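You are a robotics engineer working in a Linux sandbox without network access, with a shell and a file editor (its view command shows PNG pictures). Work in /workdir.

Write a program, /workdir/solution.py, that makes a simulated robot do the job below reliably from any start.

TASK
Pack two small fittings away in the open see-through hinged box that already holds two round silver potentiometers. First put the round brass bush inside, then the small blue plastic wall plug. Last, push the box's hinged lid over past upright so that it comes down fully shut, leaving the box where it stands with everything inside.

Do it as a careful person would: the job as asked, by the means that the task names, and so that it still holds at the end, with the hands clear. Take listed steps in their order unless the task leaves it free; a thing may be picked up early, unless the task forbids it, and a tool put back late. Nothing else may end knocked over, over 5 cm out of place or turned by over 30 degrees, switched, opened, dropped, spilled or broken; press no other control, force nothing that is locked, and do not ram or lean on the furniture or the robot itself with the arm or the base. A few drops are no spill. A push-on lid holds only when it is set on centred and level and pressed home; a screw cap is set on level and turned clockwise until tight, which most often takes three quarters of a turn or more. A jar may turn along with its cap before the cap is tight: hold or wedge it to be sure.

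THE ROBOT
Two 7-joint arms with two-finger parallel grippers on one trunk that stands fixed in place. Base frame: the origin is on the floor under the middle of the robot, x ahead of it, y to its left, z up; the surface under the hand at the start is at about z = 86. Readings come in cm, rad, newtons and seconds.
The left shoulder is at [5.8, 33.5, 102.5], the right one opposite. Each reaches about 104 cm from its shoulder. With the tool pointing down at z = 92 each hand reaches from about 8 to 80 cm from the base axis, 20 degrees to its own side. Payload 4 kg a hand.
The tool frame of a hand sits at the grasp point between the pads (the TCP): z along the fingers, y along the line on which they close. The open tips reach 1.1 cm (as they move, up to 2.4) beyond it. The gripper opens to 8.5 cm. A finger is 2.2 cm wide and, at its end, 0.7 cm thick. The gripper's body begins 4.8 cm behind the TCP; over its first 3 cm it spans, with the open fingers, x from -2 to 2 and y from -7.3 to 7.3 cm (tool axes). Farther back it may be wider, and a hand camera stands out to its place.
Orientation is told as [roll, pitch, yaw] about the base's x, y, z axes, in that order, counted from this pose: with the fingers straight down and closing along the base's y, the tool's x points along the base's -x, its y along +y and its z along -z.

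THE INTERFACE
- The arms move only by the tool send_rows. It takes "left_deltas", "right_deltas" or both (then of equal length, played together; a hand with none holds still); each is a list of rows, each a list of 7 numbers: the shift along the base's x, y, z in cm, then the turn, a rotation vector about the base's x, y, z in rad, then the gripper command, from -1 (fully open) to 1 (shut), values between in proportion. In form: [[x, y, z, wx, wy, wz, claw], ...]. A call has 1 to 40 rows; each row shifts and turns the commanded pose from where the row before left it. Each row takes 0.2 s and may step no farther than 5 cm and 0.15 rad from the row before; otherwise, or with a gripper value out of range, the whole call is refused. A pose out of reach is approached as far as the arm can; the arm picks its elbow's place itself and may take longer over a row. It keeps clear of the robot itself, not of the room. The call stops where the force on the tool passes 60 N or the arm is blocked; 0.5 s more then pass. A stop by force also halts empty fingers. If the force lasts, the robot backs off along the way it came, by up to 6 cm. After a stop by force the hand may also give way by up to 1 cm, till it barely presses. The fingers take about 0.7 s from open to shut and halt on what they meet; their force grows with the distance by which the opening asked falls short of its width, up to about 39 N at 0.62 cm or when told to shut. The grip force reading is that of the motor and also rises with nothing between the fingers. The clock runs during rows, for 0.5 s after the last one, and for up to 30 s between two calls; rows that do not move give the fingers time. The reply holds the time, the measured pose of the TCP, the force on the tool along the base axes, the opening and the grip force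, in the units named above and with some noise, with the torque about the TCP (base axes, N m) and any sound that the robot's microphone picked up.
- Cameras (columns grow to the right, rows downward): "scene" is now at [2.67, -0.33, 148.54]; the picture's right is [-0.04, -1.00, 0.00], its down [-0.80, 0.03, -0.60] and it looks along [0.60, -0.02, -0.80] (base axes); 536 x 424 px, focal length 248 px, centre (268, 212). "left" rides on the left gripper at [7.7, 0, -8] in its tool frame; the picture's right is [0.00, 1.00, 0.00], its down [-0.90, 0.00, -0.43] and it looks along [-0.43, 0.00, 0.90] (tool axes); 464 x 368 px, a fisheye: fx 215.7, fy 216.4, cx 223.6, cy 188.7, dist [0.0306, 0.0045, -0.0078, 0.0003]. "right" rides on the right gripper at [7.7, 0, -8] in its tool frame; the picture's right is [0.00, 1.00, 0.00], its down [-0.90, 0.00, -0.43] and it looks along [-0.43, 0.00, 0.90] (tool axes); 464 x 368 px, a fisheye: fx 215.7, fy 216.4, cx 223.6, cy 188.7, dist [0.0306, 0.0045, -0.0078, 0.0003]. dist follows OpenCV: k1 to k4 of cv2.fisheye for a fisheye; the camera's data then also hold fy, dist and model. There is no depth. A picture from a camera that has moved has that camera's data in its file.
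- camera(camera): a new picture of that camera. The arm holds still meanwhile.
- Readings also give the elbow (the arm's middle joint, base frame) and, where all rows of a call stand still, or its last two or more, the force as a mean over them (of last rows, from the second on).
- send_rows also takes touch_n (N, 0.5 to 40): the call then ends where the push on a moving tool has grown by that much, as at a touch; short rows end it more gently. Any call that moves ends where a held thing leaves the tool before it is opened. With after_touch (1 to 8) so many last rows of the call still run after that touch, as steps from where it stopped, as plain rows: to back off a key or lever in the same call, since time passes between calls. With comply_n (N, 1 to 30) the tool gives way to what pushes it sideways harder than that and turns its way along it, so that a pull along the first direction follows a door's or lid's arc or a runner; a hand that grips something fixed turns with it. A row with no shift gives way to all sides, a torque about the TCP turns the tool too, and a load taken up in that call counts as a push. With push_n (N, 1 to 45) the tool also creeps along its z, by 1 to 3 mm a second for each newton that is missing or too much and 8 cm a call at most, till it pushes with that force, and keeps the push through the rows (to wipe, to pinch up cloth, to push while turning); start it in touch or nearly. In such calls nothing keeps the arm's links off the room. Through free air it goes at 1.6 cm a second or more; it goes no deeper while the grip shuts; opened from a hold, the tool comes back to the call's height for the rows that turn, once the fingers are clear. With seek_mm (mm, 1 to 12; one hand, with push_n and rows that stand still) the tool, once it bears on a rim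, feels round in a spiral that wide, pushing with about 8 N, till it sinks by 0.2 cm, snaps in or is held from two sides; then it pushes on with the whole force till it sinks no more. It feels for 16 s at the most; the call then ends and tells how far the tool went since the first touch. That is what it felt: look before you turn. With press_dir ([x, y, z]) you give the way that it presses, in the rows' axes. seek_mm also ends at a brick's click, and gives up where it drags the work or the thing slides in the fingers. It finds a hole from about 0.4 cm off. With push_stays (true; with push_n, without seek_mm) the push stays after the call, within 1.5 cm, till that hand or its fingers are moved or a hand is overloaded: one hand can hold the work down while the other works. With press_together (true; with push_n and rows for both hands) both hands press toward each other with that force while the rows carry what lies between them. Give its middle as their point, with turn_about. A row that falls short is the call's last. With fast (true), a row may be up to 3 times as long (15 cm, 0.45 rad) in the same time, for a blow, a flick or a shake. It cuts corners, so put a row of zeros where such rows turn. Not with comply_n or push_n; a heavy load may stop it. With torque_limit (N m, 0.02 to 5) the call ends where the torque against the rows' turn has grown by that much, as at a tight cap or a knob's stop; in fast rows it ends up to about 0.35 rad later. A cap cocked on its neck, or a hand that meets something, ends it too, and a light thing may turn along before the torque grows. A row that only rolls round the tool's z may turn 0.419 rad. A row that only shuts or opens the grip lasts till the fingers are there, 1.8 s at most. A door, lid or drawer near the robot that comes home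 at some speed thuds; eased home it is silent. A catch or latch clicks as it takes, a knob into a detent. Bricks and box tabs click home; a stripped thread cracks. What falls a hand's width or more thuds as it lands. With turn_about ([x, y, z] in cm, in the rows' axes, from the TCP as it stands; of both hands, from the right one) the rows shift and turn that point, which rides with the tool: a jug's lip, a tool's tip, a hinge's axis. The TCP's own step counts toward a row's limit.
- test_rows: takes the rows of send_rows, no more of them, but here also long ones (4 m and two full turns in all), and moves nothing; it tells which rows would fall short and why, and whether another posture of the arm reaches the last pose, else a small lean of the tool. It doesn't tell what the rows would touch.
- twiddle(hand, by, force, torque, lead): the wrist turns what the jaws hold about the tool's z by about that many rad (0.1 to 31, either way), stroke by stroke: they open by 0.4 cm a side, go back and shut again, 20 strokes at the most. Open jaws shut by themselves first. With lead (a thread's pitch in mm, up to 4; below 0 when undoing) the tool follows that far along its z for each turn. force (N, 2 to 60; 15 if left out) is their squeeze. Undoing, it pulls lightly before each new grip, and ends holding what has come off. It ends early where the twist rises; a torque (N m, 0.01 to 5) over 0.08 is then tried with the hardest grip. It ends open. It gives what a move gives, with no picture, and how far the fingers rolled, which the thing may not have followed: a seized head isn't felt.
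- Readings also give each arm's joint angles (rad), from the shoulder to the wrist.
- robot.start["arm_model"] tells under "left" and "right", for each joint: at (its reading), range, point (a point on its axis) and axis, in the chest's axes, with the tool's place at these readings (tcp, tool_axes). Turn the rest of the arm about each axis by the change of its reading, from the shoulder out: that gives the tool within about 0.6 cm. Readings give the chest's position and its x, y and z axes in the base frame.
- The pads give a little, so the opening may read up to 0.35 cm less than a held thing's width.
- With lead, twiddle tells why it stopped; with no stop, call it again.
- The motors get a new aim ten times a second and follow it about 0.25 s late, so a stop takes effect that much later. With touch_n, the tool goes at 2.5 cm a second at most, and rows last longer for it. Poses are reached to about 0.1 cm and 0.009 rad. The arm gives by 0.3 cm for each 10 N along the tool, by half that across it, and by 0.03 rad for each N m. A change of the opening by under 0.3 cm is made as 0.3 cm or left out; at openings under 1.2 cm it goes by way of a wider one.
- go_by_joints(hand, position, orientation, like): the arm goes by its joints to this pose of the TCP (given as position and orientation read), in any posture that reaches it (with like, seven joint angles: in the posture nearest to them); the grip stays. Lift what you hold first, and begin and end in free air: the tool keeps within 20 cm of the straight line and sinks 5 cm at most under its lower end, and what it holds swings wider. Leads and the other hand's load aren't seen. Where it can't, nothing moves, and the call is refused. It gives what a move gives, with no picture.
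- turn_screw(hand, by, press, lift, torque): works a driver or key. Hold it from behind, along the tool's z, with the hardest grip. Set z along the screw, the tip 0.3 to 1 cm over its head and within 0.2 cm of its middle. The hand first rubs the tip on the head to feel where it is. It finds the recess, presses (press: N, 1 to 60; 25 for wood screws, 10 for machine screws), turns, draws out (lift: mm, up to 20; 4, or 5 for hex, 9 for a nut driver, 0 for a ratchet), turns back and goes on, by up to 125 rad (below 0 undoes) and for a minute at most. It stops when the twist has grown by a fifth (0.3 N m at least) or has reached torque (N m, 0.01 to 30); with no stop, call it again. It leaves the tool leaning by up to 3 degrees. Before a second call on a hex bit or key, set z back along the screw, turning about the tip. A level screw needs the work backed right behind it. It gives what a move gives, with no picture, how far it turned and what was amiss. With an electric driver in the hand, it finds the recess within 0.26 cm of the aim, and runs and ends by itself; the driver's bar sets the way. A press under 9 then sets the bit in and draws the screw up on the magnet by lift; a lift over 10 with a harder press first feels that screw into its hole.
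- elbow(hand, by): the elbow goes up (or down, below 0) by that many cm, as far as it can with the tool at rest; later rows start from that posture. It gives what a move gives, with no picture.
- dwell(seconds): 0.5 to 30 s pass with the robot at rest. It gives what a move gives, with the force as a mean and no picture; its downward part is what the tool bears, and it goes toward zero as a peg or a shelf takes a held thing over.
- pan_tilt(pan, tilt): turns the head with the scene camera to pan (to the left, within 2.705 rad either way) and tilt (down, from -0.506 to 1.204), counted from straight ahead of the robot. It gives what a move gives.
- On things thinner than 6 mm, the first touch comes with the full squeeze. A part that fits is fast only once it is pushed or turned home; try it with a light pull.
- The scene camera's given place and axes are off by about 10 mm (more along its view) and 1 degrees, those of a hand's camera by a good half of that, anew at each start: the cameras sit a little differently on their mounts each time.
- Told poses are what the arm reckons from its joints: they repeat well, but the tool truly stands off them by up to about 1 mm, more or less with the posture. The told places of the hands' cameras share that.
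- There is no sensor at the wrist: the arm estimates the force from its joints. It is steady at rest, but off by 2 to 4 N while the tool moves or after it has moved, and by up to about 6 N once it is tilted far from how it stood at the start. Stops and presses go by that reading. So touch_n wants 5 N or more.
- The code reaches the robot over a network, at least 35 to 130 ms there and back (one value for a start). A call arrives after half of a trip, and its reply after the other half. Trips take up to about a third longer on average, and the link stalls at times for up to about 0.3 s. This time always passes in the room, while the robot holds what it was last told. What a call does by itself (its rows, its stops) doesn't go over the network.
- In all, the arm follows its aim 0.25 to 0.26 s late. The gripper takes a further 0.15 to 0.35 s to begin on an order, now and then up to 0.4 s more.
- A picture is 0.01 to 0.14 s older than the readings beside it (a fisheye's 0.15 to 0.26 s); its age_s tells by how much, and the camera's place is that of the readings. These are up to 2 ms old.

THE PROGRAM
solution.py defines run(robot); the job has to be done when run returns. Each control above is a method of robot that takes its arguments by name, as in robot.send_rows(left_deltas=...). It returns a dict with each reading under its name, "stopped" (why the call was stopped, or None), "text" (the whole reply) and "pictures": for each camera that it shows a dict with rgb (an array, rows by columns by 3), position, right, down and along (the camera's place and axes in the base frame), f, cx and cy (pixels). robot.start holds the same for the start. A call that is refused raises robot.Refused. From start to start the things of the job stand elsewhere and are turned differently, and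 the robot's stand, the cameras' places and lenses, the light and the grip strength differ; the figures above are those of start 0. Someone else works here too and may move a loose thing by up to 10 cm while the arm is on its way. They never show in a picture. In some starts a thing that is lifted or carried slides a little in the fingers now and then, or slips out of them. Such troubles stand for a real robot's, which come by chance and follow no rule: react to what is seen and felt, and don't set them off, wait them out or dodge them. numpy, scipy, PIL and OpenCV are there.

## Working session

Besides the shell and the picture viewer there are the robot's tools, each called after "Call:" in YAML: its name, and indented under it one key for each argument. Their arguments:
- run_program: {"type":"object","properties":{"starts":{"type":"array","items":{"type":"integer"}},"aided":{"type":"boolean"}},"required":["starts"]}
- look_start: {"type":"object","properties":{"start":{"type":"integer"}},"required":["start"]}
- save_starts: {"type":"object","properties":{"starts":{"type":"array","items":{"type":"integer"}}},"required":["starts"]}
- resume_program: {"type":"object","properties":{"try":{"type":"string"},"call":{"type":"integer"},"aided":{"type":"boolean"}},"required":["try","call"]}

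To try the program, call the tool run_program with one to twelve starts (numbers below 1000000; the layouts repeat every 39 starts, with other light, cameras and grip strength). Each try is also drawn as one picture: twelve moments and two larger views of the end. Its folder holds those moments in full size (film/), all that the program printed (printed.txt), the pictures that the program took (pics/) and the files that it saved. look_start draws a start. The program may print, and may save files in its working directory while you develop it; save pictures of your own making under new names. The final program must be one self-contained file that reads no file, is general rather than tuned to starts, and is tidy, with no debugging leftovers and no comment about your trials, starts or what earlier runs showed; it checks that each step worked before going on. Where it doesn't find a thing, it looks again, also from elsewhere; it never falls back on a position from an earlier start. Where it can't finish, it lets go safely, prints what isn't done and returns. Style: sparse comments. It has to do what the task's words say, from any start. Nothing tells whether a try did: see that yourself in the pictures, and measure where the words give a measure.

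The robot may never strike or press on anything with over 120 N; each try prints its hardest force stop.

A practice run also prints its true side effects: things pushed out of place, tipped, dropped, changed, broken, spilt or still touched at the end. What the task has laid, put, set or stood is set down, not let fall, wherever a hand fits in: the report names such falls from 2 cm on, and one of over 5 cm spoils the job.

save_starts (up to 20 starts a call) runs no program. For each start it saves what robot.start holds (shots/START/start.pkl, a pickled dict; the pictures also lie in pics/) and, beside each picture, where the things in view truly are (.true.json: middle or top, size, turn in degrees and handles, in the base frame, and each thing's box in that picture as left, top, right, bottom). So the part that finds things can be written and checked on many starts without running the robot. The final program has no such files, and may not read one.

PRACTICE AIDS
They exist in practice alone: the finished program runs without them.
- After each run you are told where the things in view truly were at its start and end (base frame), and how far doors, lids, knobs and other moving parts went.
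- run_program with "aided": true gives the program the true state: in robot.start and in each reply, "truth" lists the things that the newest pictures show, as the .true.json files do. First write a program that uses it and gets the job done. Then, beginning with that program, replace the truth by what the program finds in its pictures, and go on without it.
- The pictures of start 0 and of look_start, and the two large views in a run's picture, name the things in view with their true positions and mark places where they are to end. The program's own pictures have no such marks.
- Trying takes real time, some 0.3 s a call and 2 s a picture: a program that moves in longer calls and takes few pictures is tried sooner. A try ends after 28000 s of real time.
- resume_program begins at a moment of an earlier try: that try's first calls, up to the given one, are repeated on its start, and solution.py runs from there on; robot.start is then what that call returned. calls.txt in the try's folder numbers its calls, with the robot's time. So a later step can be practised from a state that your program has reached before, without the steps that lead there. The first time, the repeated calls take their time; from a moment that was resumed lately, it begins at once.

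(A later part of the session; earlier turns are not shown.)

```bash
cd /workdir && cat main.py | sed -n 1,430p
```

```text
"""Packs the brass bush, then the blue wall plug, into the clear hinged box and shuts its lid.

Lengths are in cm and angles in rad. The box's own frame has u toward the hinge, v along it
and h above the table.
"""
import itertools

import cv2
import numpy as np
from scipy.optimize import least_squares
from scipy.spatial.transform import Rotation as Rot

UP = np.array([0.0, 0.0, 1.0])
TABLE_ABOUT = 86.0

BOX_HALF, WALL, RIM, FLOOR = (3.1, 5.25), 0.3, 3.6, 0.4
HINGE, LID_LONG, LID_OPEN, LID_TOP = 3.7, 6.6, np.radians(120), 3.93
BUSH_RINGS = [(1.7, 0.0), (1.7, 1.17), (1.2, 1.8)]  # radius and height: flange, then barrel
PLUG_THICK = 0.44

FINGERS_DOWN = Rot.from_rotvec([0, np.pi, 0])
CAMERA = np.array([7.7, 0.0, -8.0])
WIDE, FINGER_HALF = 8.5, 1.1
TIP_TO_WRIST, WRIST_REACH = 33.35, 71.7
EASY_JOINTS = [-0.2, 0.3, -0.6, 1.35, 0.15, 1.55, 2.6]
SAFE_HEIGHT = 12.0
# Camera places (x, y to the hand's own side, z) for searching the bench; the hands rest at the first.
LOOKOUTS = [(35, 25, 118), (40, 6, 113), (30, 42, 118), (24, 10, 116), (48, 24, 120)]
ATTEMPTS = 8


class Trouble(Exception):
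    pass


# ---------------------------------------------------------------- geometry

def heading(yaw):
    return np.array([np.cos(yaw), np.sin(yaw), 0.0])


def flat_gap(a, b):
    return np.linalg.norm((a - b)[:2])


def lattice(centre, half, step, yaw=0.0):
    """Points of a level square; the first index runs along the heading."""
    n = round(half / step)
    ticks = step * np.arange(-n, n + 1)
    return centre + ticks[:, None, None] * heading(yaw) + ticks[None, :, None] * heading(yaw + np.pi / 2)


def posture(yaw, lean=0.0, toward=0.0):
    """The tool turned by yaw, then leant so that the fingers point a little along the heading toward."""
    return Rot.from_rotvec(lean * heading(toward - np.pi / 2)) * Rot.from_rotvec(yaw * UP)


def tip_len(width):
    """How far the finger tips reach beyond the TCP at this opening."""
    return np.sqrt(5.75 ** 2 - (width / 2 - 0.57) ** 2) - 3.31


def hand_sections(width):
    """Rows of z, inner y, outer y and half x that bound either half of the gripper, in the tool frame."""
    inner, tip = width / 2, tip_len(width)
    return np.array([(-9, 0, 8, 3.6), (-6.5, 0, 7.4, 2.2), (tip - 4.5, inner - 1, inner + 3.2, 1.8),
                     (tip - 3.7, inner, inner + 1.8, 1.2), (tip, inner, inner + 0.7, FINGER_HALF)])


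def hand_cloud(tip, turn, width):
    """Points that fill the gripper and its camera."""
    sections = hand_sections(width)
    points = [CAMERA + offset for offset in itertools.product((-4, -2, 0, 2), (-2.2, 0, 2.2), (-3, -1, 1))]
    for z in np.linspace(-9, tip_len(width), 24):
        inner, outer, half = (np.interp(z, sections[:, 0], sections[:, k]) for k in (1, 2, 3))
        points += [(x, side * y, z) for x in np.linspace(-half, half, 4)
                   for y in np.linspace(inner, outer, 5) for side in (-1, 1)]
    return tip + (turn * FINGERS_DOWN).apply(np.array(points) - tip_len(width) * UP)


class Box:
    def __init__(self, foot, yaw):
        self.foot, self.yaw = foot, yaw
        self.axes = np.array([heading(yaw), heading(yaw + np.pi / 2), UP])

    def point(self, u, v, h):
        return self.foot + np.array([u, v, h]) @ self.axes

    def local(self, points):
        return (points - self.foot) @ self.axes.T

    def on_lid(self, radius, angle):
        return self.point(BOX_HALF[0] - radius * np.cos(angle), 0, HINGE + radius * np.sin(angle))

    def surrounds(self, point):
        return (np.abs(self.local(point)[:2]) + WALL / 2 < BOX_HALF).all()

    def distance(self, points):
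        """From the nearest of these points to the box or its open lid."""
        u, v, h = self.local(points).T
        beside = np.abs(v) - BOX_HALF[1]
        on_lid = ((BOX_HALF[0] - u) + 1j * (h - HINGE)) * np.exp(-1j * LID_OPEN)
        body = [np.abs(u) - BOX_HALF[0], beside, h - RIM]
        lid = [np.abs(on_lid.real - LID_LONG / 2) - LID_LONG / 2, beside, np.abs(on_lid.imag) - WALL]
        return np.linalg.norm(np.maximum([body, lid], 0), axis=1).min()

    def clearance(self, tip, turn, width):
        """The room left when the hand comes straight down to this pose."""
        cloud = hand_cloud(tip, turn, width)
        return self.distance(np.concatenate([cloud + h * UP for h in range(10)]))


# ---------------------------------------------------------------- pictures

def lookup(image, pixels):
    return cv2.remap(image, pixels.astype(np.float32), None, cv2.INTER_LINEAR)


class View:
    """A hand camera's fisheye picture, in tones relative to the table's colour."""

    def __init__(self, pic, tcp, turn, opening, mount):
        self.pic = pic
        self.focal = np.array([pic['f'], pic['fy']])
        self.middle = np.array([pic['cx'], pic['cy']])
        self.set_mount(mount)
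        self.clear = self.unhidden(tcp, turn * FINGERS_DOWN, opening)
        rgb = pic['rgb'].astype(np.float32) + 4
        level = rgb.mean(2)
        bright = (self.clear > 0) & (level >= 0.6 * np.percentile(level[self.clear > 0], 90))
        self.tone = rgb / np.median(rgb[bright], axis=0)
        self.grey, self.blue = self.tone.mean(2), self.tone[..., 2].copy()

    def set_mount(self, mount):
        told = np.array([self.pic[axis] for axis in ('right', 'down', 'along')])
        self.origin = self.pic['position'] + mount[:3] @ told
        self.axes = Rot.from_rotvec(mount[3:]).as_matrix().T @ told

    def bend(self, angle):
        return angle * np.polyval([*self.pic['dist'][::-1], 1.0], angle ** 2)

    def pixels(self, points):
        q = (points - self.origin) @ self.axes.T
        r = np.hypot(q[..., 0], q[..., 1]) + 1e-9
        angle = np.minimum(np.arctan2(r, q[..., 2]), 1.5)
        return self.middle + self.focal * q[..., :2] * (self.bend(angle) / r)[..., None]

    def on_level(self, pixels, z):
        p = (pixels - self.middle) / self.focal
        angle = r = np.linalg.norm(p, axis=1, keepdims=True) + 1e-9
        for _ in range(5):
            angle = angle + r - self.bend(angle)
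        rays = np.hstack([p * np.sin(angle) / r, np.cos(angle)]) @ self.axes
        return self.origin + rays * (z - self.origin[2]) / rays[:, 2:]

    def sample(self, image, points):
        return lookup(image, self.pixels(points))

    def shows(self, points):
        return self.sample(self.clear, points) > 0.99

    def unhidden(self, tcp, tool, opening):
        """1 where the picture shows the room, 0 on the gripper and outside the lens' circle."""
        mask = np.zeros(self.pic['rgb'].shape[:2], np.uint8)
        cv2.circle(mask, tuple(map(int, self.middle)), int(1.08 * self.focal[0]), 1, -1)
        sections = hand_sections(opening)
        for side, k in itertools.product((-1, 1), range(len(sections) - 1)):
            corners = [(x, side * y, z) for z, inner, outer, half in sections[k:k + 2]
                       for y in (inner, outer) for x in (-half, half)]
            outline = np.round(self.pixels(tcp + tool.apply(corners))).astype(np.int32)
            cv2.fillConvexPoly(mask, cv2.convexHull(outline), 0)
        return cv2.erode(mask, np.ones((7, 7), np.uint8), borderValue=0).astype(np.float32)


class Plan:
    """A view redrawn from straight above at one level, with the table's shading evened out."""
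    STEP = 0.15

    def __init__(self, view, z):
        ahead = view.axes[2, :2] * (view.origin[2] - z)
        self.points = lattice(np.array([*(view.origin[:2] + ahead), z]), 36, self.STEP)
        self.seen = view.shows(self.points)
        tone = view.sample(view.tone, self.points) + 1e-3
        self.bare = self.seen & (tone[..., 1] > 0.55) & (np.abs(np.log(tone[..., 0] / tone[..., 2])) < 0.35)
        shade = (self.blur(tone * self.bare[..., None], 3) + 0.02) / (self.blur(self.bare, 3) + 0.02)[..., None]
        self.red, self.green, self.blue = np.moveaxis(tone / shade, 2, 0)

    def blur(self, image, sigma):
        return cv2.GaussianBlur(image.astype(np.float32), (0, 0), sigma / self.STEP)

    def ring(self, image, inner, outer):
        """The mean over a ring, or a disc, round every point."""
        n = int(outer / self.STEP)
        r = self.STEP * np.hypot(*np.mgrid[-n:n + 1, -n:n + 1])
        kernel = ((r >= inner) & (r <= outer)).astype(np.float32)
        return cv2.filter2D(image.astype(np.float32), -1, kernel / kernel.sum(), borderType=cv2.BORDER_CONSTANT)

    def peaks(self, score, least, apart):
        size = 2 * int(apart / self.STEP) + 1
        tops = np.argwhere((score > least) & (score >= cv2.dilate(score, np.ones((size, size)))))
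        return sorted(map(tuple, tops), key=lambda at: -score[at])


def table_matches(first, second, centre, reach):
    """Pairs of pixels at which two views show the same bit of the table's grain."""
    step, half = 0.1, 18
    grid = lattice(centre, 22, step)
    grains, usable = [], []
    for view in (first, second):
        blue = view.sample(view.blue, grid)
        grains.append(cv2.GaussianBlur(blue, (0, 0), 1) / (cv2.GaussianBlur(blue, (0, 0), 10) + 0.03))
        good = view.shows(grid) & (view.sample(view.grey, grid) > 0.5)
        usable.append(cv2.blur(good.astype(np.float32), (2 * half + 1, 2 * half + 1)) > 0.995)
    pairs, edge = [], half + reach
    for i, j in itertools.product(range(edge, len(grid) - edge, 20), repeat=2):
        if not (usable[0][i, j] and usable[1][i, j]):
            continue
        fit = cv2.matchTemplate(grains[1][i - edge:i + edge + 1, j - edge:j + edge + 1],
                                grains[0][i - half:i + half + 1, j - half:j + half + 1], cv2.TM_CCOEFF_NORMED)
        m, n = np.unravel_index(fit.argmax(), fit.shape)
        if fit[m, n] > 0.7 and 0 < min(m, n) and max(m, n) < 2 * reach:
            fine = [0.5 * (a - c) / min(a - 2 * b + c, -1e-9) for a, b, c in (fit[m - 1:m + 2, n], fit[m, n - 1:n + 2])]
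            shift = step * np.array([m - reach + fine[0], n - reach + fine[1], 0])
            pairs.append([first.pixels(grid[i, j]), second.pixels(grid[i, j] + shift)])
    return np.array(pairs).reshape(-1, 2, 2)


def fit_mount(views, centre):
    """The camera's offset on its mount that makes these views agree on the table's grain, or None."""
    def misfit(offset):
        for view in views:
            view.set_mount(offset)
        gaps = [(a.on_level(p[:, 0], centre[2]) - b.on_level(p[:, 1], centre[2]))[:, :2] for a, b, p in links]
        return np.concatenate([np.concatenate(gaps).ravel() / 0.04, offset[:3] / 0.5, offset[3:] / 0.01])

    mount = np.zeros(6)
    for reach in (20, 4):
        links = [(a, b, table_matches(a, b, centre, reach)) for a, b in itertools.combinations(views, 2)]
        mount = least_squares(misfit, mount, loss='soft_l1', x_scale=[1, 1, 1, 0.02, 0.02, 0.02]).x
        spread = np.median(np.abs(misfit(mount)))
    return mount if spread < 2 and min(len(p) for _, _, p in links) >= 10 else None


def box_sightings(view, table):
    """(score, place) wherever two grey knobs with orange lugs stand alone on the table."""
    plan = Plan(view, table + 1.4)
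    dark = np.where(plan.seen, np.clip(1 - plan.green, 0, 0.5), 0)
    knob = plan.ring(dark, 0, 1.2) - plan.ring(dark, 1.8, 2.8)
    lug = cv2.dilate(plan.blur(np.log(plan.red / plan.green) * plan.seen, 0.2), np.ones((21, 21)))
    foreign = plan.seen & ((plan.green < 0.35) | (plan.blue < 0.75 * plan.green))
    clutter = plan.ring(plan.seen & (plan.blue < 0.65), 6.5, 9) + 2 * plan.ring(foreign, 0, 6.5)
    shown = plan.ring(plan.seen, 0, 7)
    found = []
    for a, b in itertools.combinations(plan.peaks(knob, 0.08, 1.5), 2):
        middle = (a[0] + b[0]) // 2, (a[1] + b[1]) // 2
        if 4 < flat_gap(plan.points[a], plan.points[b]) < 8.5 and shown[middle] > 0.75:
            apart = min(knob[a], knob[b]) - max(knob[middle], 0)
            score = min(apart / 0.16, 1) * min((lug[a] + lug[b]) / 0.35, 1) * np.exp(-8 * clutter[middle])
            found.append((score, plan.points[middle] - 1.4 * UP))
    return found


def rim_contrast(view, centre, yaw, reach, step):
    """For boxes standing round centre: how clearly the darker band of each wall ends at its rim."""
    grid = lattice(centre + RIM * UP, reach + 6, step, yaw)
    grey = cv2.GaussianBlur(view.sample(view.grey, grid), (0, 0), 0.6)
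    seen = view.shows(grid)
    gap, n, walls = max(1, round(0.1 / step)), round(reach / step), []
    inner = (slice(len(grid) // 2 - n, len(grid) // 2 + n + 1),) * 2
    for axis in (0, 1):
        more, less = np.roll(grey, -gap, axis), np.roll(grey, gap, axis)
        rise = np.tanh((more - less) / (0.1 * (more + less) + 1e-3))
        rise *= np.roll(seen, gap, axis) & np.roll(seen, -gap, axis)
        length = 2 * round((BOX_HALF[1 - axis] - 0.5) / step) + 1
        line = cv2.blur(rise, (1, length) if axis else (length, 1))
        camera = (view.origin - grid[inner]) @ heading(yaw + axis * np.pi / 2)
        for side in (-1, 1):
            outer_edge = np.roll(line, -side * round(BOX_HALF[axis] / step), axis)[inner]
            inner_edge = np.roll(line, -side * round((BOX_HALF[axis] - WALL) / step), axis)[inner]
            walls.append(side * np.where(side * camera < BOX_HALF[axis], outer_edge, -inner_edge))
    return np.array(walls), grid[inner] - RIM * UP


def fit_box(view, near, reach, swing):
    """The box whose rim fits best within reach and swing of near, and its walls' contrasts, weakest first."""
    foot, yaw = near.foot, near.yaw
    for step, turn in ((0.15, 0.05), (0.05, 0.0125)):
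        fits = []
        for angle in yaw + turn * np.arange(-round(swing / turn), round(swing / turn) + 1):
            walls, places = rim_contrast(view, foot, angle, reach, step)
            total = np.tanh(1.5 * walls).sum(0)
            i, j = np.unravel_index(total.argmax(), total.shape)
            fits.append((total[i, j], places[i, j], angle, walls[:, i, j]))
        _, foot, yaw, walls = max(fits, key=lambda fit: fit[0])
        reach, swing = 0.3, 0.05
    return Box(foot, yaw), np.sort(walls)


def lid_tint(view, box):
    """How much greener the table looks through the place of this box's open lid than beside it."""
    spine = np.array([box.on_lid(r, LID_OPEN) for r in np.linspace(1.5, 6, 30)])
    inset = np.tile(np.r_[np.linspace(0.3, 2, 12), -np.linspace(0.3, 2, 12)], 2)
    points = spine[:, None] + (np.repeat([-1, 1], 24) * (BOX_HALF[1] - inset))[:, None] * box.axes[1]
    unclipped = view.sample(view.pic['rgb'], points).max(2) < 248
    good = view.shows(points) & unclipped & (view.sample(view.grey, points) > 0.6)
    through = np.broadcast_to(inset > 0, good.shape)[good]
    if min(through.sum(), (~through).sum()) < 200:
        return 0.0
    red, green, blue = np.log(view.sample(view.tone, points)[good]).T
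    return np.linalg.lstsq(np.c_[through, green - blue, np.ones(len(red))], green - red, rcond=None)[0][0]


def bush_sightings(view, table):
    """(score, foot) of each round brass thing, taken to stand on the table."""
    plan = Plan(view, table + 0.9)
    brass = np.clip((0.82 - plan.blue / plan.green) / 0.15, 0, 1)
    brass *= plan.seen & (plan.blue < 0.6) & (plan.red < 1.6 * plan.green)
    blob = plan.ring(brass, 0, 1.6) - 2 * plan.ring(brass, 2.5, 3.3)
    blob *= np.minimum(plan.ring(plan.bare, 2.5, 5) / 0.5, 1)
    found = []
    for at in plan.peaks(blob, 0.25, 3)[:4]:
        edges, foot = fit_bush(view, plan.points[at] - 0.9 * UP)
        found.append((edges * min(blob[at] / 0.6, 1), foot))
    return found


def fit_bush(view, foot):
    """Slides the bush's outline onto the picture's edges."""
    circle = np.array([heading(a) for a in np.linspace(0, 2 * np.pi, 48, endpoint=False)])
    shape = np.concatenate([r * circle + h * UP for r, h in BUSH_RINGS])
    for reach, step, width in ((0.8, 0.1, 1.5), (0.1, 0.02, 1.1)):
        hull = cv2.convexHull(view.pixels(foot + shape).astype(np.float32), returnPoints=False)[:, 0]
        edge = foot + shape[hull]
        out = view.pixels(edge) - view.pixels(edge).mean(0)
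        out *= width / np.linalg.norm(out, axis=1, keepdims=True)
        shifts = lattice(np.zeros(3), reach, step).reshape(-1, 1, 3)
        at = view.pixels(edge + shifts)
        outside, inside = lookup(view.blue, at + out), lookup(view.blue, at - out)
        score = (np.tanh(2.5 * (outside - inside) / (np.median(outside) + 0.3)) * lookup(view.clear, at)).mean(1)
        foot = foot + shifts[score.argmax(), 0]
    return score.max(), foot


def plug_sightings(view, table):
    """(score, place under its middle, heading) of each short blue rod, taken to lie on the table."""
    plan = Plan(view, table + PLUG_THICK / 2)
    blueness = np.clip((plan.blue - plan.red) / (plan.blue + plan.red) / 0.25, 0, 1) * plan.seen
    x, y = plan.STEP * np.mgrid[-30:31, -30:31]
    angles, ridges = np.arange(0, np.pi, np.pi / 18), []
    for a in angles:
        along, across = np.abs(x * np.cos(a) + y * np.sin(a)), np.abs(y * np.cos(a) - x * np.sin(a))
        rod = (along < 2.1) & (across < 0.23)
        flanks = (along < 2.1) & (np.abs(across - 0.9) < 0.3)
        ends = (np.abs(along - 3.7) < 0.6) & (across < 0.3)
        ridges.append(cv2.filter2D(blueness, -1, rod / rod.sum() - 1.5 * flanks / flanks.sum() - ends / ends.sum()))
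    score = np.max(ridges, 0) * np.minimum(plan.ring(plan.bare, 1.5, 5) / 0.5, 1)
    found = []
    for at in plan.peaks(score, 0.2, 3)[:4]:
        middle, yaw = fit_plug(view, plan.points[at], angles[np.argmax([ridge[at] for ridge in ridges])])
        found.append((score[at], middle - PLUG_THICK / 2 * UP, yaw))
    return found


def fit_plug(view, middle, yaw):
    """Middle and heading of the blue streak round a guess."""
    for _ in range(2):
        grid = lattice(middle, 3.0, 0.04, yaw)[:, 55:-55]
        tone = view.sample(view.tone, grid)
        blueness = (tone[..., 2] - tone[..., 0]) * view.shows(grid)
        blueness -= np.median(blueness)
        weight = np.maximum(blueness - 0.4 * np.percentile(blueness.max(1), 70), 0)
        rows = np.flatnonzero(weight.sum(1) > 0.15 * np.percentile(weight.sum(1), 70))
        if len(rows) < 10:
            break
        spine = (weight[rows, :, None] * grid[rows]).sum(1) / weight[rows].sum(1)[:, None]
        middle = spine.mean(0)
        way = np.linalg.svd(spine - middle, full_matrices=False)[2][0]
        yaw = np.arctan2(way[1], way[0])
    return middle, yaw


def best(sightings, least, near=None, within=np.inf):
    good = [s for s in sightings if s[0] >= least and (near is None or flat_gap(s[1], near) < within)]
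    return max(good, key=lambda s: s[0], default=None)


def bush_in_space(views, table):
    """(score, foot) wherever the lines of sight to a bush from two views meet."""
    lines = [[(score, view.origin, foot + 0.9 * UP - view.origin) for score, foot in bush_sightings(view, table)]
             for view in views]
    found = []
    for first, second in itertools.combinations(lines, 2):
        for (s, a, da), (t, b, db) in itertools.product(first, second):
            i, j = np.linalg.lstsq(np.c_[da, -db], b - a, rcond=None)[0]
            p, q = a + i * da, b + j * db
            if np.linalg.norm(p - q) < 0.6 and 0 < p[2] - table < 6:
                found.append(((s + t) / 2, (p + q) / 2 - 0.9 * UP))
    return found


# ---------------------------------------------------------------- moving

class Arm:
    def __init__(self, robot, name):
        self.robot, self.name = robot, name
        self.side = 1 if name == 'left' else -1
        self.shoulder = np.array([5.8, 33.5 * self.side, 102.5])
        self.width, self.mount, self.resting = WIDE, None, False
        self.read(robot.start)
        self.aim, self.aim_turn = self.tcp, self.turn

    def read(self, reply):
        self.tcp = np.array(reply[self.name + '_position'])
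        self.turn = Rot.from_euler('xyz', reply[self.name + '_orientation'])
        self.opening = float(np.clip(reply[self.name + '_opening'], 0, WIDE))
        self.joints = np.array(reply[self.name + '_joint angles'])
        self.stopped = bool(reply['stopped'])

    @property
    def tip(self):
        return self.tcp - tip_len(self.opening) * self.turn.apply(UP)

    @property
    def holding(self):
        return self.width == 0 and self.opening > 0.2

    def tcp_for(self, tip, turn):
        return tip + tip_len(self.width or self.opening) * turn.apply(UP)

    def span(self, tip, turn):
```

```bash
cd /workdir && cat main.py | sed -n 430,860p; cat dbg.py
```

```text
    def span(self, tip, turn):
        return np.linalg.norm(tip + TIP_TO_WRIST * turn.apply(UP) - self.shoulder)

    def lean_for(self, tip, toward, least=0.0):
        """The least lean that brings this place into reach."""
        for lean in np.arange(least, 0.8, 0.02):
            if self.span(tip, posture(0, lean, toward)) < WRIST_REACH:
                break
        return lean

    def wrist_yaw(self, yaw):
        """This yaw or its opposite, whichever the wrist can turn to."""
        return self.side * ((self.side * yaw + 0.35) % np.pi - 0.35)

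    def send(self, poses, **options):
        """Runs through poses of the TCP and tells whether the last one was reached."""
        rows, grip = [], float(np.clip(1 - 2 * self.width / WIDE, -1, 1))
        for tcp, turn in poses:
            rows.append([*(tcp - self.aim).tolist(), *(turn * self.aim_turn.inv()).as_rotvec().tolist(), grip])
            self.aim, self.aim_turn = tcp, turn
        self.resting = False
        self.read(self.robot.send_rows(**{self.name + '_deltas': rows}, **options))
        twist = (self.turn * self.aim_turn.inv()).magnitude()
        reached = not self.stopped and np.linalg.norm(self.tcp - self.aim) < 0.3 and twist < 0.05
        if not reached:
            self.aim, self.aim_turn = self.tcp, self.turn
        return reached

    def move(self, tip, turn=None, step=3.0):
        turn = self.aim_turn if turn is None else turn
        shift, swing = self.tcp_for(tip, turn) - self.aim, (turn * self.aim_turn.inv()).as_rotvec()
        n = int(np.clip(np.ceil(np.pi / 2 * max(np.linalg.norm(shift) / step, np.linalg.norm(swing) / 0.145)), 1, 39))
        eased = (1 - np.cos(np.pi * np.arange(1, n + 1) / n)) / 2
        return self.send([(self.aim + k * shift, Rot.from_rotvec(k * swing) * self.aim_turn) for k in [*eased, 1]])

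    def feel(self, tips, step):
        """Goes slowly through these places of the tips and tells whether something was touched on the way."""
        path = [self.aim]
        for tip in tips:
            goal = self.tcp_for(tip, self.aim_turn)
            path += list(np.linspace(path[-1], goal, int(np.linalg.norm(goal - path[-1]) / step) + 2)[1:])
        for k in range(1, len(path), 39):
            poses = [(tcp, self.aim_turn) for tcp in path[k:k + 39]]
            if not self.send(poses + poses[-1:], touch_n=5):
                break
        return self.stopped

    def grip(self, width):
        self.width = width
        self.send([(self.aim, self.aim_turn)])

    def rise(self, z):
        if self.tip[2] < z - 0.5:
            self.move(np.array([*self.tip[:2], z]), step=2)

    def camera_pose(self, place, yaw, least_lean):
        for lean in np.arange(least_lean, 0.8, 0.02):
            turn = posture(yaw, lean)
            tip = place + (turn * FINGERS_DOWN).apply(tip_len(WIDE) * UP - CAMERA)
            if self.span(tip, turn) < WRIST_REACH:
                break
        return tip, turn

    def lookout(self, spot):
        return self.camera_pose(np.array(spot) * [1, self.side, 1], 0.1 * self.side, 0.3)

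    def rest(self):
        if not self.resting:
            self.width = WIDE
            self.resting = self.move(*self.lookout(LOOKOUTS[0]))

    def twisted(self):
        return np.abs(self.joints - EASY_JOINTS).max() > 1.3

    def untwist(self):
        """Leaves a posture in which the joints would soon meet their limits."""
        for x, y, z in ((46, 22, 112), (42, 30, 116), (48, 14, 118)):
            if self.twisted():
                try:
                    self.read(self.robot.go_by_joints(hand=self.name, position=[x, y * self.side, z],
                                                      orientation=[0, 0, 0], like=EASY_JOINTS))
                except self.robot.Refused:
                    continue
                self.aim, self.aim_turn = self.tcp, self.turn

    def look(self):
        pic = self.robot.camera(camera=self.name)['pictures'][self.name]
        return View(pic, self.tcp, self.turn, self.opening, np.zeros(6) if self.mount is None else self.mount)


# ---------------------------------------------------------------- the job

class Job:
    def __init__(self, robot):
        self.robot = robot
        self.arms = [Arm(robot, 'left'), Arm(robot, 'right')]
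        self.table = TABLE_ABOUT
        self.box = self.bush = self.plug = None
        self.to_do = ['put the bush in the box', 'put the wall plug in the box', 'shut the lid']

    def work(self):
        for arm in sorted(self.arms, key=Arm.twisted):
            arm.untwist()
            arm.rest()
        self.find_box()
        self.pack(self.bush_inside, self.stow_bush)
        self.to_do.pop(0)
        self.pack(self.plug_inside, self.stow_plug)
        self.to_do.pop(0)
        self.shut_lid()
        self.to_do.pop(0)

    def on_table(self, point):
        return np.array([*point[:2], self.table])

    def use(self, arm):
        if arm is not self.arm:
            self.arm.rise(self.table + SAFE_HEIGHT)
            self.arm.rest()
            self.arm = arm

    def hand_for(self, sighting):
        """The hand that has the least far to reach, both to the box and to this thing if there is one."""
        places = [self.box.foot] + ([sighting[1]] if sighting else [])
        return min(self.arms, key=lambda arm: max(arm.span(p, posture(0)) for p in places) - 1.5 * (arm is self.arm))

    def travel(self, tip, turn, width):
        """Goes to a pose, over the top of the open lid unless it is close by."""
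        arm, safe = self.arm, self.table + SAFE_HEIGHT
        if flat_gap(arm.tip, tip) > 1.5 or (turn * arm.turn.inv()).magnitude() > 0.2:
            arm.rise(safe)
            arm.width = width
            if tip[2] < safe and not arm.move(np.array([*tip[:2], safe]), turn):
                return False
        arm.width = width
        return arm.move(tip, turn)

    def lookouts(self):
        """Views of the bench from one place after another."""
        for spot, arm in itertools.product(LOOKOUTS, self.arms):
            self.use(arm)
            if not (arm.resting and spot == LOOKOUTS[0]):
                self.travel(*arm.lookout(spot), WIDE)
            yield arm.look()

    def find_box(self):
        views, sightings = [], []
        for view in self.lookouts():
            views.append(view)
            sightings.append(box_sightings(view, self.table))
            votes = [(sum((best(others, 0, place, 4) or [0])[0] for others in sightings), place)
                     for score, place in itertools.chain(*sightings) if score > 0.65]
            if len(views) >= 2 and best(votes, 0.85):
                break
        else:
            raise Trouble('the box was not found')
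        self.box = Box(best(votes, 0)[1], 0.0)
        self.bush = best([s for view in views for s in bush_sightings(view, self.table)], 0.6)
        self.use(self.hand_for(self.bush))
        self.feel_table(min(views, key=lambda view: flat_gap(view.origin, self.box.foot)))
        top = self.inspect()
        turned = Box(self.box.foot, self.box.yaw + np.pi)
        if lid_tint(top, turned) > 0.015 + max(lid_tint(top, self.box), 0):
            self.box = turned

    def feel_table(self, view):
        """Touches a bare spot in front of the box to learn the table's height."""
        plan, arm = Plan(view, self.table), self.arm
        spots = plan.points[plan.ring(plan.bare & (plan.blue > 0.6), 0, 5) > 0.97]
        spots = spots[np.linalg.norm(spots - self.box.foot, axis=1) > 12]
        if not len(spots):
            raise Trouble('no bare spot on the table')
        spot = spots[np.linalg.norm(spots - self.box.foot + 12 * heading(0), axis=1).argmin()]
        self.travel(spot + 2 * UP, posture(0), 0)
        heights = []
        for _ in range(4):
            if arm.feel([spot - 3 * UP], 0.2):
                heights.append(arm.tip[2])
            arm.move(arm.tip + 0.6 * UP)
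            if len(heights) > 1 and abs(heights[-1] - heights[-2]) < 0.15:
                self.table = np.mean(heights[-2:])
                self.box = Box(self.on_table(self.box.foot), self.box.yaw)
                return
        raise Trouble('the table could not be felt')

    def inspect(self):
        """Looks at the box from both sides and from above, and notes where it and the fittings are."""
        arm, centre = self.arm, self.box.foot
        for attempt in range(4):
            views = []
            for x, y, z, yaw, lean in ((-13, -8, 21, 0, 0.3), (-14, 8, 25, 0.15, 0.12), (0, 0, 21.5, np.pi / 2, 0)):
                place = centre + [x, y * arm.side, z + attempt]
                self.travel(*arm.camera_pose(place, yaw * arm.side, lean), WIDE)
                views.append(arm.look())
            if arm.mount is None:
                arm.mount = fit_mount(views, centre - 6 * heading(0))
            box, walls = fit_box(views[2], Box(centre, self.box.yaw), 11, np.pi / 2)
            if arm.mount is not None and walls[0] > 0.4 and flat_gap(box.foot, centre) < 2.6:
                break
            seen = best([s for view in views[:2] for s in box_sightings(view, self.table)], 0.65)
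            centre = box.foot if walls[1] > 0.4 else seen[1] if seen else centre
        else:
            raise Trouble('the box could not be made out')
        self.box = box
        self.bush = best([s for s in bush_in_space(views, self.table) if s[0] > 0.55 or box.surrounds(s[1])], 0.25)
        sightings = [plug_sightings(view, self.table) for view in views]
        self.plug = best(itertools.chain(*sightings), 0.3, box.foot, 40)
        if self.plug:
            self.plug = best(sightings[2], 0.25, self.plug[1], 3) or self.plug
        return views[2]

    def search(self, finder):
        for view in self.lookouts():
            seen = best(finder(view, self.table), 0.5, self.box.foot, 45)
            if seen:
                return seen
        return None

    def bush_inside(self):
        return bool(self.bush) and self.box.surrounds(self.bush[1])

    def plug_inside(self):
        return bool(self.plug) and self.box.surrounds(self.plug[1])

    def pack(self, inside, stow):
        for _ in range(ATTEMPTS):
            if inside():
                return
            self.use(self.hand_for(stow()))
            self.inspect()
        if not inside():
            raise Trouble('it would not go into the box')

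    def home_in(self, sighting, finder, grasp, height, width):
        """Hovers ever closer over a fitting until it is seen to stay put; gives its place and the hand's turn."""
        for level in (SAFE_HEIGHT, height, height, height, height):
            place = self.on_table(sighting[1])
            turn = grasp(place, *sighting[2:])
            if turn is None or not self.travel(place + level * UP, turn, WIDE if level > height else width):
                return None
            sighting = best(finder(self.arm.look(), self.table), 0.45, place, 14)
            if sighting is None or self.box.surrounds(sighting[1]):
                return None
            if level == height and flat_gap(sighting[1], place) < 0.3:
                turn = grasp(*sighting[1:])
                return None if turn is None else (sighting[1], turn)
        return None

    def carry(self, place, height, turn, end):
        """Takes the held fitting round to the box's front and over the rim to end. Tells whether it got there
        and the box is seen under it; if only the box is amiss, the fitting is put back."""
        arm, box = self.arm, self.box
        low = arm.tip[2] - self.table + 2.2
        way = [(self.on_table(arm.tip) + low * UP, arm.aim_turn),
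               (box.point(-6.5, np.clip(box.local(place)[1], -9, 9), low), arm.aim_turn),
               (box.point(-6.5, 0, height), turn), (box.point(end, 0, height), turn)]
        for k, pose in enumerate(way):
            if not arm.move(*pose, step=2) or not arm.holding:
                break
        else:
            seen, walls = fit_box(arm.look(), box, 1.5, 0.2)
            if walls[1:].sum() > 1.1:
                if flat_gap(seen.foot, box.foot) > 0.35:
                    self.box = seen
                return True
        for pose in way[k::-1]:
            if arm.holding:
                arm.move(*pose, step=2)
        self.let_go()
        return False

    def let_go(self):
        """Sets down whatever the hand still holds, or gives a fallen thing time to settle."""
        arm = self.arm
        if arm.holding:
            arm.feel([self.on_table(arm.tip)], 0.3)
        if arm.holding:
            arm.grip(arm.opening + 0.6)
        else:
            self.robot.dwell(seconds=1.5)
        arm.rise(self.table + SAFE_HEIGHT)

    def bush_grasp(self, foot):
        """A turn of the hand that reaches the bush and the box and keeps the fingers clear of the box."""
        arm, options = self.arm, []
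        least = arm.lean_for(self.box.point(-0.6, 0, 6.2), arm.wrist_yaw(self.box.yaw))
        for yaw in arm.side * np.arange(-0.3, 2.0, 0.15):
            lean = arm.lean_for(foot + 4 * UP, yaw, least)
            turn = posture(yaw, lean, yaw)
            room = self.box.clearance(foot + 1.25 * UP, turn, 5)
            if room > 0.2 and lean < 0.35:
                options.append((min(room, 1.5) - 3 * lean - 0.3 * abs(yaw - 0.15 * arm.side), turn))
        return (best(options, -np.inf) or [0, None])[1]

    def stow_bush(self):
        """One go at putting the bush in the box; gives the thing to be dealt with next."""
        if self.bush is None:
            self.bush = self.search(bush_sightings)
            self.use(self.hand_for(self.bush))
        arm = self.arm
        grasp = self.bush and arm.mount is not None and self.home_in(self.bush, bush_sightings, self.bush_grasp, 4, 5)
        if not grasp:
            return self.bush
        foot, turn = grasp
        lean = np.arccos(min(turn.apply(UP)[2], 1))
        # The barrel is gripped just above the flange; the tips sink a little as they close.
        above = 1.25 + FINGER_HALF * np.sin(lean) + tip_len(2.4) - tip_len(5)
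        arm.move(foot + 3 * UP, turn)
        if arm.feel([foot + above * UP], 0.3) or not best(bush_sightings(arm.look(), self.table), 0.3, foot, 0.6):
            return self.bush
        arm.grip(0)
        if not 1.5 < arm.opening < 3.8:
            arm.grip(5)
            return self.bush
        held = arm.tip[2] - self.table
        yaw = arm.wrist_yaw(self.box.yaw)
        if not self.carry(foot, held + RIM + 0.7, posture(yaw, lean, yaw), -0.6):
            return self.bush
        # It goes to the front wall between the potentiometers, which leaves room behind it for the plug.
        for u in (-0.6, -0.2, -0.9):
            arm.move(self.box.point(u, 0, held + RIM + 0.7))
            way = [(u, RIM - 0.7), (u - 0.4, 1.8), (u - 0.4, -0.2)]
            arm.feel([self.box.point(u, 0, held + h) for u, h in way], 0.3)
            if not arm.holding or arm.tip[2] - self.table - held < FLOOR + 0.6:
                break
            arm.rise(self.table + held + RIM + 0.7)
        self.release(arm.opening + 0.5)
        return self.plug

    def release(self, width):
        """Opens a little and draws the fingers out of the box along their length."""
        arm = self.arm
        if arm.holding:
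            arm.grip(width)
        arm.move(arm.tip + 6 * arm.turn.apply(UP), step=1.5)

    def plug_grasp(self, place, yaw):
        arm = self.arm
        turn = posture(arm.wrist_yaw(yaw), arm.lean_for(place + 3 * UP, 0))
        return turn if self.box.clearance(place, turn, 2) > 0.1 else None

    def stow_plug(self):
        """One go at putting the plug in the box; gives the thing to be dealt with next."""
        if self.plug is None:
            self.plug = self.search(plug_sightings)
            self.use(self.hand_for(self.plug))
        arm = self.arm
        grasp = self.plug and arm.mount is not None and self.home_in(self.plug, plug_sightings, self.plug_grasp, 3, 2)
        if not grasp:
            return self.plug
        place, turn = grasp
        slope = np.linalg.norm(turn.apply(UP)[:2])
        arm.width = 1.5
        arm.move(place + (1 + slope) * UP, turn)
        if not arm.feel([place - 0.6 * UP], 0.15) or arm.tip[2] > self.table + 0.28 + 1.45 * slope:
            return self.plug
        if slope < 0.05:
            arm.move(arm.tip + 0.1 * UP)
        arm.grip(0)
        if not 0.25 < arm.opening < 0.8:
            arm.grip(2)
            return self.plug
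        # The hand leans away from the open lid and reaches in behind the bush.
        lean = arm.lean_for(self.box.point(1.55, 0, 5), self.box.yaw, 0.26)
        turn = posture(arm.wrist_yaw(self.box.yaw + np.pi / 2), lean, self.box.yaw)
        start = 1.55 - 2.9 * np.tan(lean)
        if not self.carry(place, 4.85, turn, start):
            return self.plug
        for back in (0, 0.4, -0.3):
            arm.move(self.box.point(start - back, 0, 4.85))
            arm.feel([self.box.point(1.55 - back, 0, 1.95)], 0.3)
            if not arm.holding or arm.tip[2] < self.table + RIM - 0.5:
                break
            arm.rise(self.table + 4.85)
        self.release(0.8)
        return None

    def shut_lid(self):
        for _ in range(3):
            top = self.push_lid()
            self.inspect()
            if top is not None and abs(top - LID_TOP) < 0.25:
                return
        raise Trouble('the lid is not felt to lie flat on the box')

    def push_lid(self):
        """Guides the lid down with the closed fingers; gives the height at which it then bears, or None."""
        arm, box = self.arm, self.box
        lean = arm.lean_for(box.on_lid(LID_LONG, LID_OPEN) + 2.5 * (box.axes[0] + UP), box.yaw, 0.1)
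        turn = posture(arm.wrist_yaw(box.yaw), lean, box.yaw)
        up = turn.apply(UP)
        back = np.cross(box.axes[1], up)

        def tip_at(angle):
            # The fingers' side bears on the lid's edge at first, their end on its top later.
            contact = box.on_lid(LID_LONG, angle) - 1.7 * up if angle > np.pi / 2 - lean else box.on_lid(4.9, angle)
            return contact + WALL / 2 * np.array([np.sin(angle), 0, np.cos(angle)]) @ box.axes + FINGER_HALF * back

        behind = tip_at(LID_OPEN) + 1.1 * back
        ready = self.travel(box.point(0, 0, SAFE_HEIGHT + 1), turn, 0) and arm.move(behind + 4 * up)
        if not ready or arm.feel([behind], 0.4):
            return None
        if not arm.send([(arm.tcp_for(tip_at(a), turn), turn) for a in np.radians(np.arange(126, 9, -4))]):
            return None
        touched = arm.feel([tip_at(np.radians(10)) - 1.6 * UP], 0.15)
        return arm.tip[2] - FINGER_HALF * np.sin(lean) - self.table if touched else None

    def finish(self):
        if self.arm.holding:
            self.let_go()
        self.arm.rise(self.table + SAFE_HEIGHT)
        self.arm.rest()


def run(robot):
    job = Job(robot)
    try:
        job.work()
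        print('Done: the bush and the wall plug are in the box and its lid is shut.')
    except (Trouble, robot.Refused) as why:
        print(f"Not done: {', '.join(job.to_do)} ({why}).")
    job.finish()


# ======== development logging (not part of the final program)
import pickle as _pk, sys as _sys, time as _time
_LOG=[]; _T=[None]
np.set_printoptions(precision=2,suppress=True,linewidth=200)
def _who():
    f=_sys._getframe(2); n=[]
    while f and len(n)<3 and f.f_code.co_name!='work':
        if f.f_code.co_name not in('_w','_send','_look'): n.append(f.f_code.co_name)
        f=f.f_back
    return '<'.join(n)
_osend=Arm.send
def _send(self,poses,**o):
    ok=_osend(self,poses,**o)
    if not ok or self.width==0 and len(poses)==1: print('  ',_who(),self.name,'ok' if ok else 'STOP' if self.stopped else 'SHORT','goal',poses[-1][0],'tcp',self.tcp,'tip h %.2f'%(self.tip[2]-86),'open',self.opening,self._r[self.name+'_force'],(self._r['stopped'] or '')[:70],self._r['clock'],[l for l in self._r['text'].split('\n') if l.startswith('heard') or 'out of reach' in l])
    return ok
Arm.send=_send
_oread=Arm.read
def _read(self,r): self._r=r; _oread(self,r)
Arm.read=_read
def _look(self):
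    r=self.robot.camera(camera=self.name); pic=r['pictures'][self.name]
    _LOG.append(dict(tag=_who(),hand=self.name,pic=pic,truth=r.get('truth'),at=self.tcp,turn=self.turn.as_rotvec(),opening=self.opening,mount=self.mount,table=_T[0].table))
    return View(pic,self.tcp,self.turn,self.opening,np.zeros(6) if self.mount is None else self.mount)
Arm.look=_look
def _fmt(x):
    if isinstance(x,Box): return f'Box{x.foot} {np.degrees(x.yaw):.1f}'
    if isinstance(x,Rot): return f'R{x.as_euler("xyz")}'
    if isinstance(x,(tuple,list)): return '('+' '.join(map(_fmt,x))+')'
    if isinstance(x,(float,np.floating)): return f'{x:.2f}'
    return '' if isinstance(x,View) else str(x)
def _wrap(f,after=None):
    def _w(*a,**k):
        r=f(*a,**k); print(f'[{len(_LOG)}]',f.__name__,_fmt(r),after(*a) if after else ''); return r
    return _w
for _n in('fit_mount','fit_box','lid_tint','bush_in_space'): globals()[_n]=_wrap(globals()[_n])
Job.inspect=_wrap(Job.inspect,lambda j:f'{j.arm.name} {_fmt(j.box)} bush {_fmt(j.bush)} plug {_fmt(j.plug)}')
Job.feel_table=_wrap(Job.feel_table,lambda j,v:f'{j.table:.2f} {_fmt(j.box)} {_fmt(j.bush)}')
for _n in('home_in','carry','push_lid','search','stow_bush','stow_plug'): setattr(Job,_n,_wrap(getattr(Job,_n)))
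_oinit=Job.__init__
def _init(self,robot): _T[0]=self; _oinit(self,robot)
Job.__init__=_init
_orun=run
def run(robot):
    try: _orun(robot)
    finally:
        _pk.dump(_LOG,open('shots.pkl','wb')); print('.'*1500)
```

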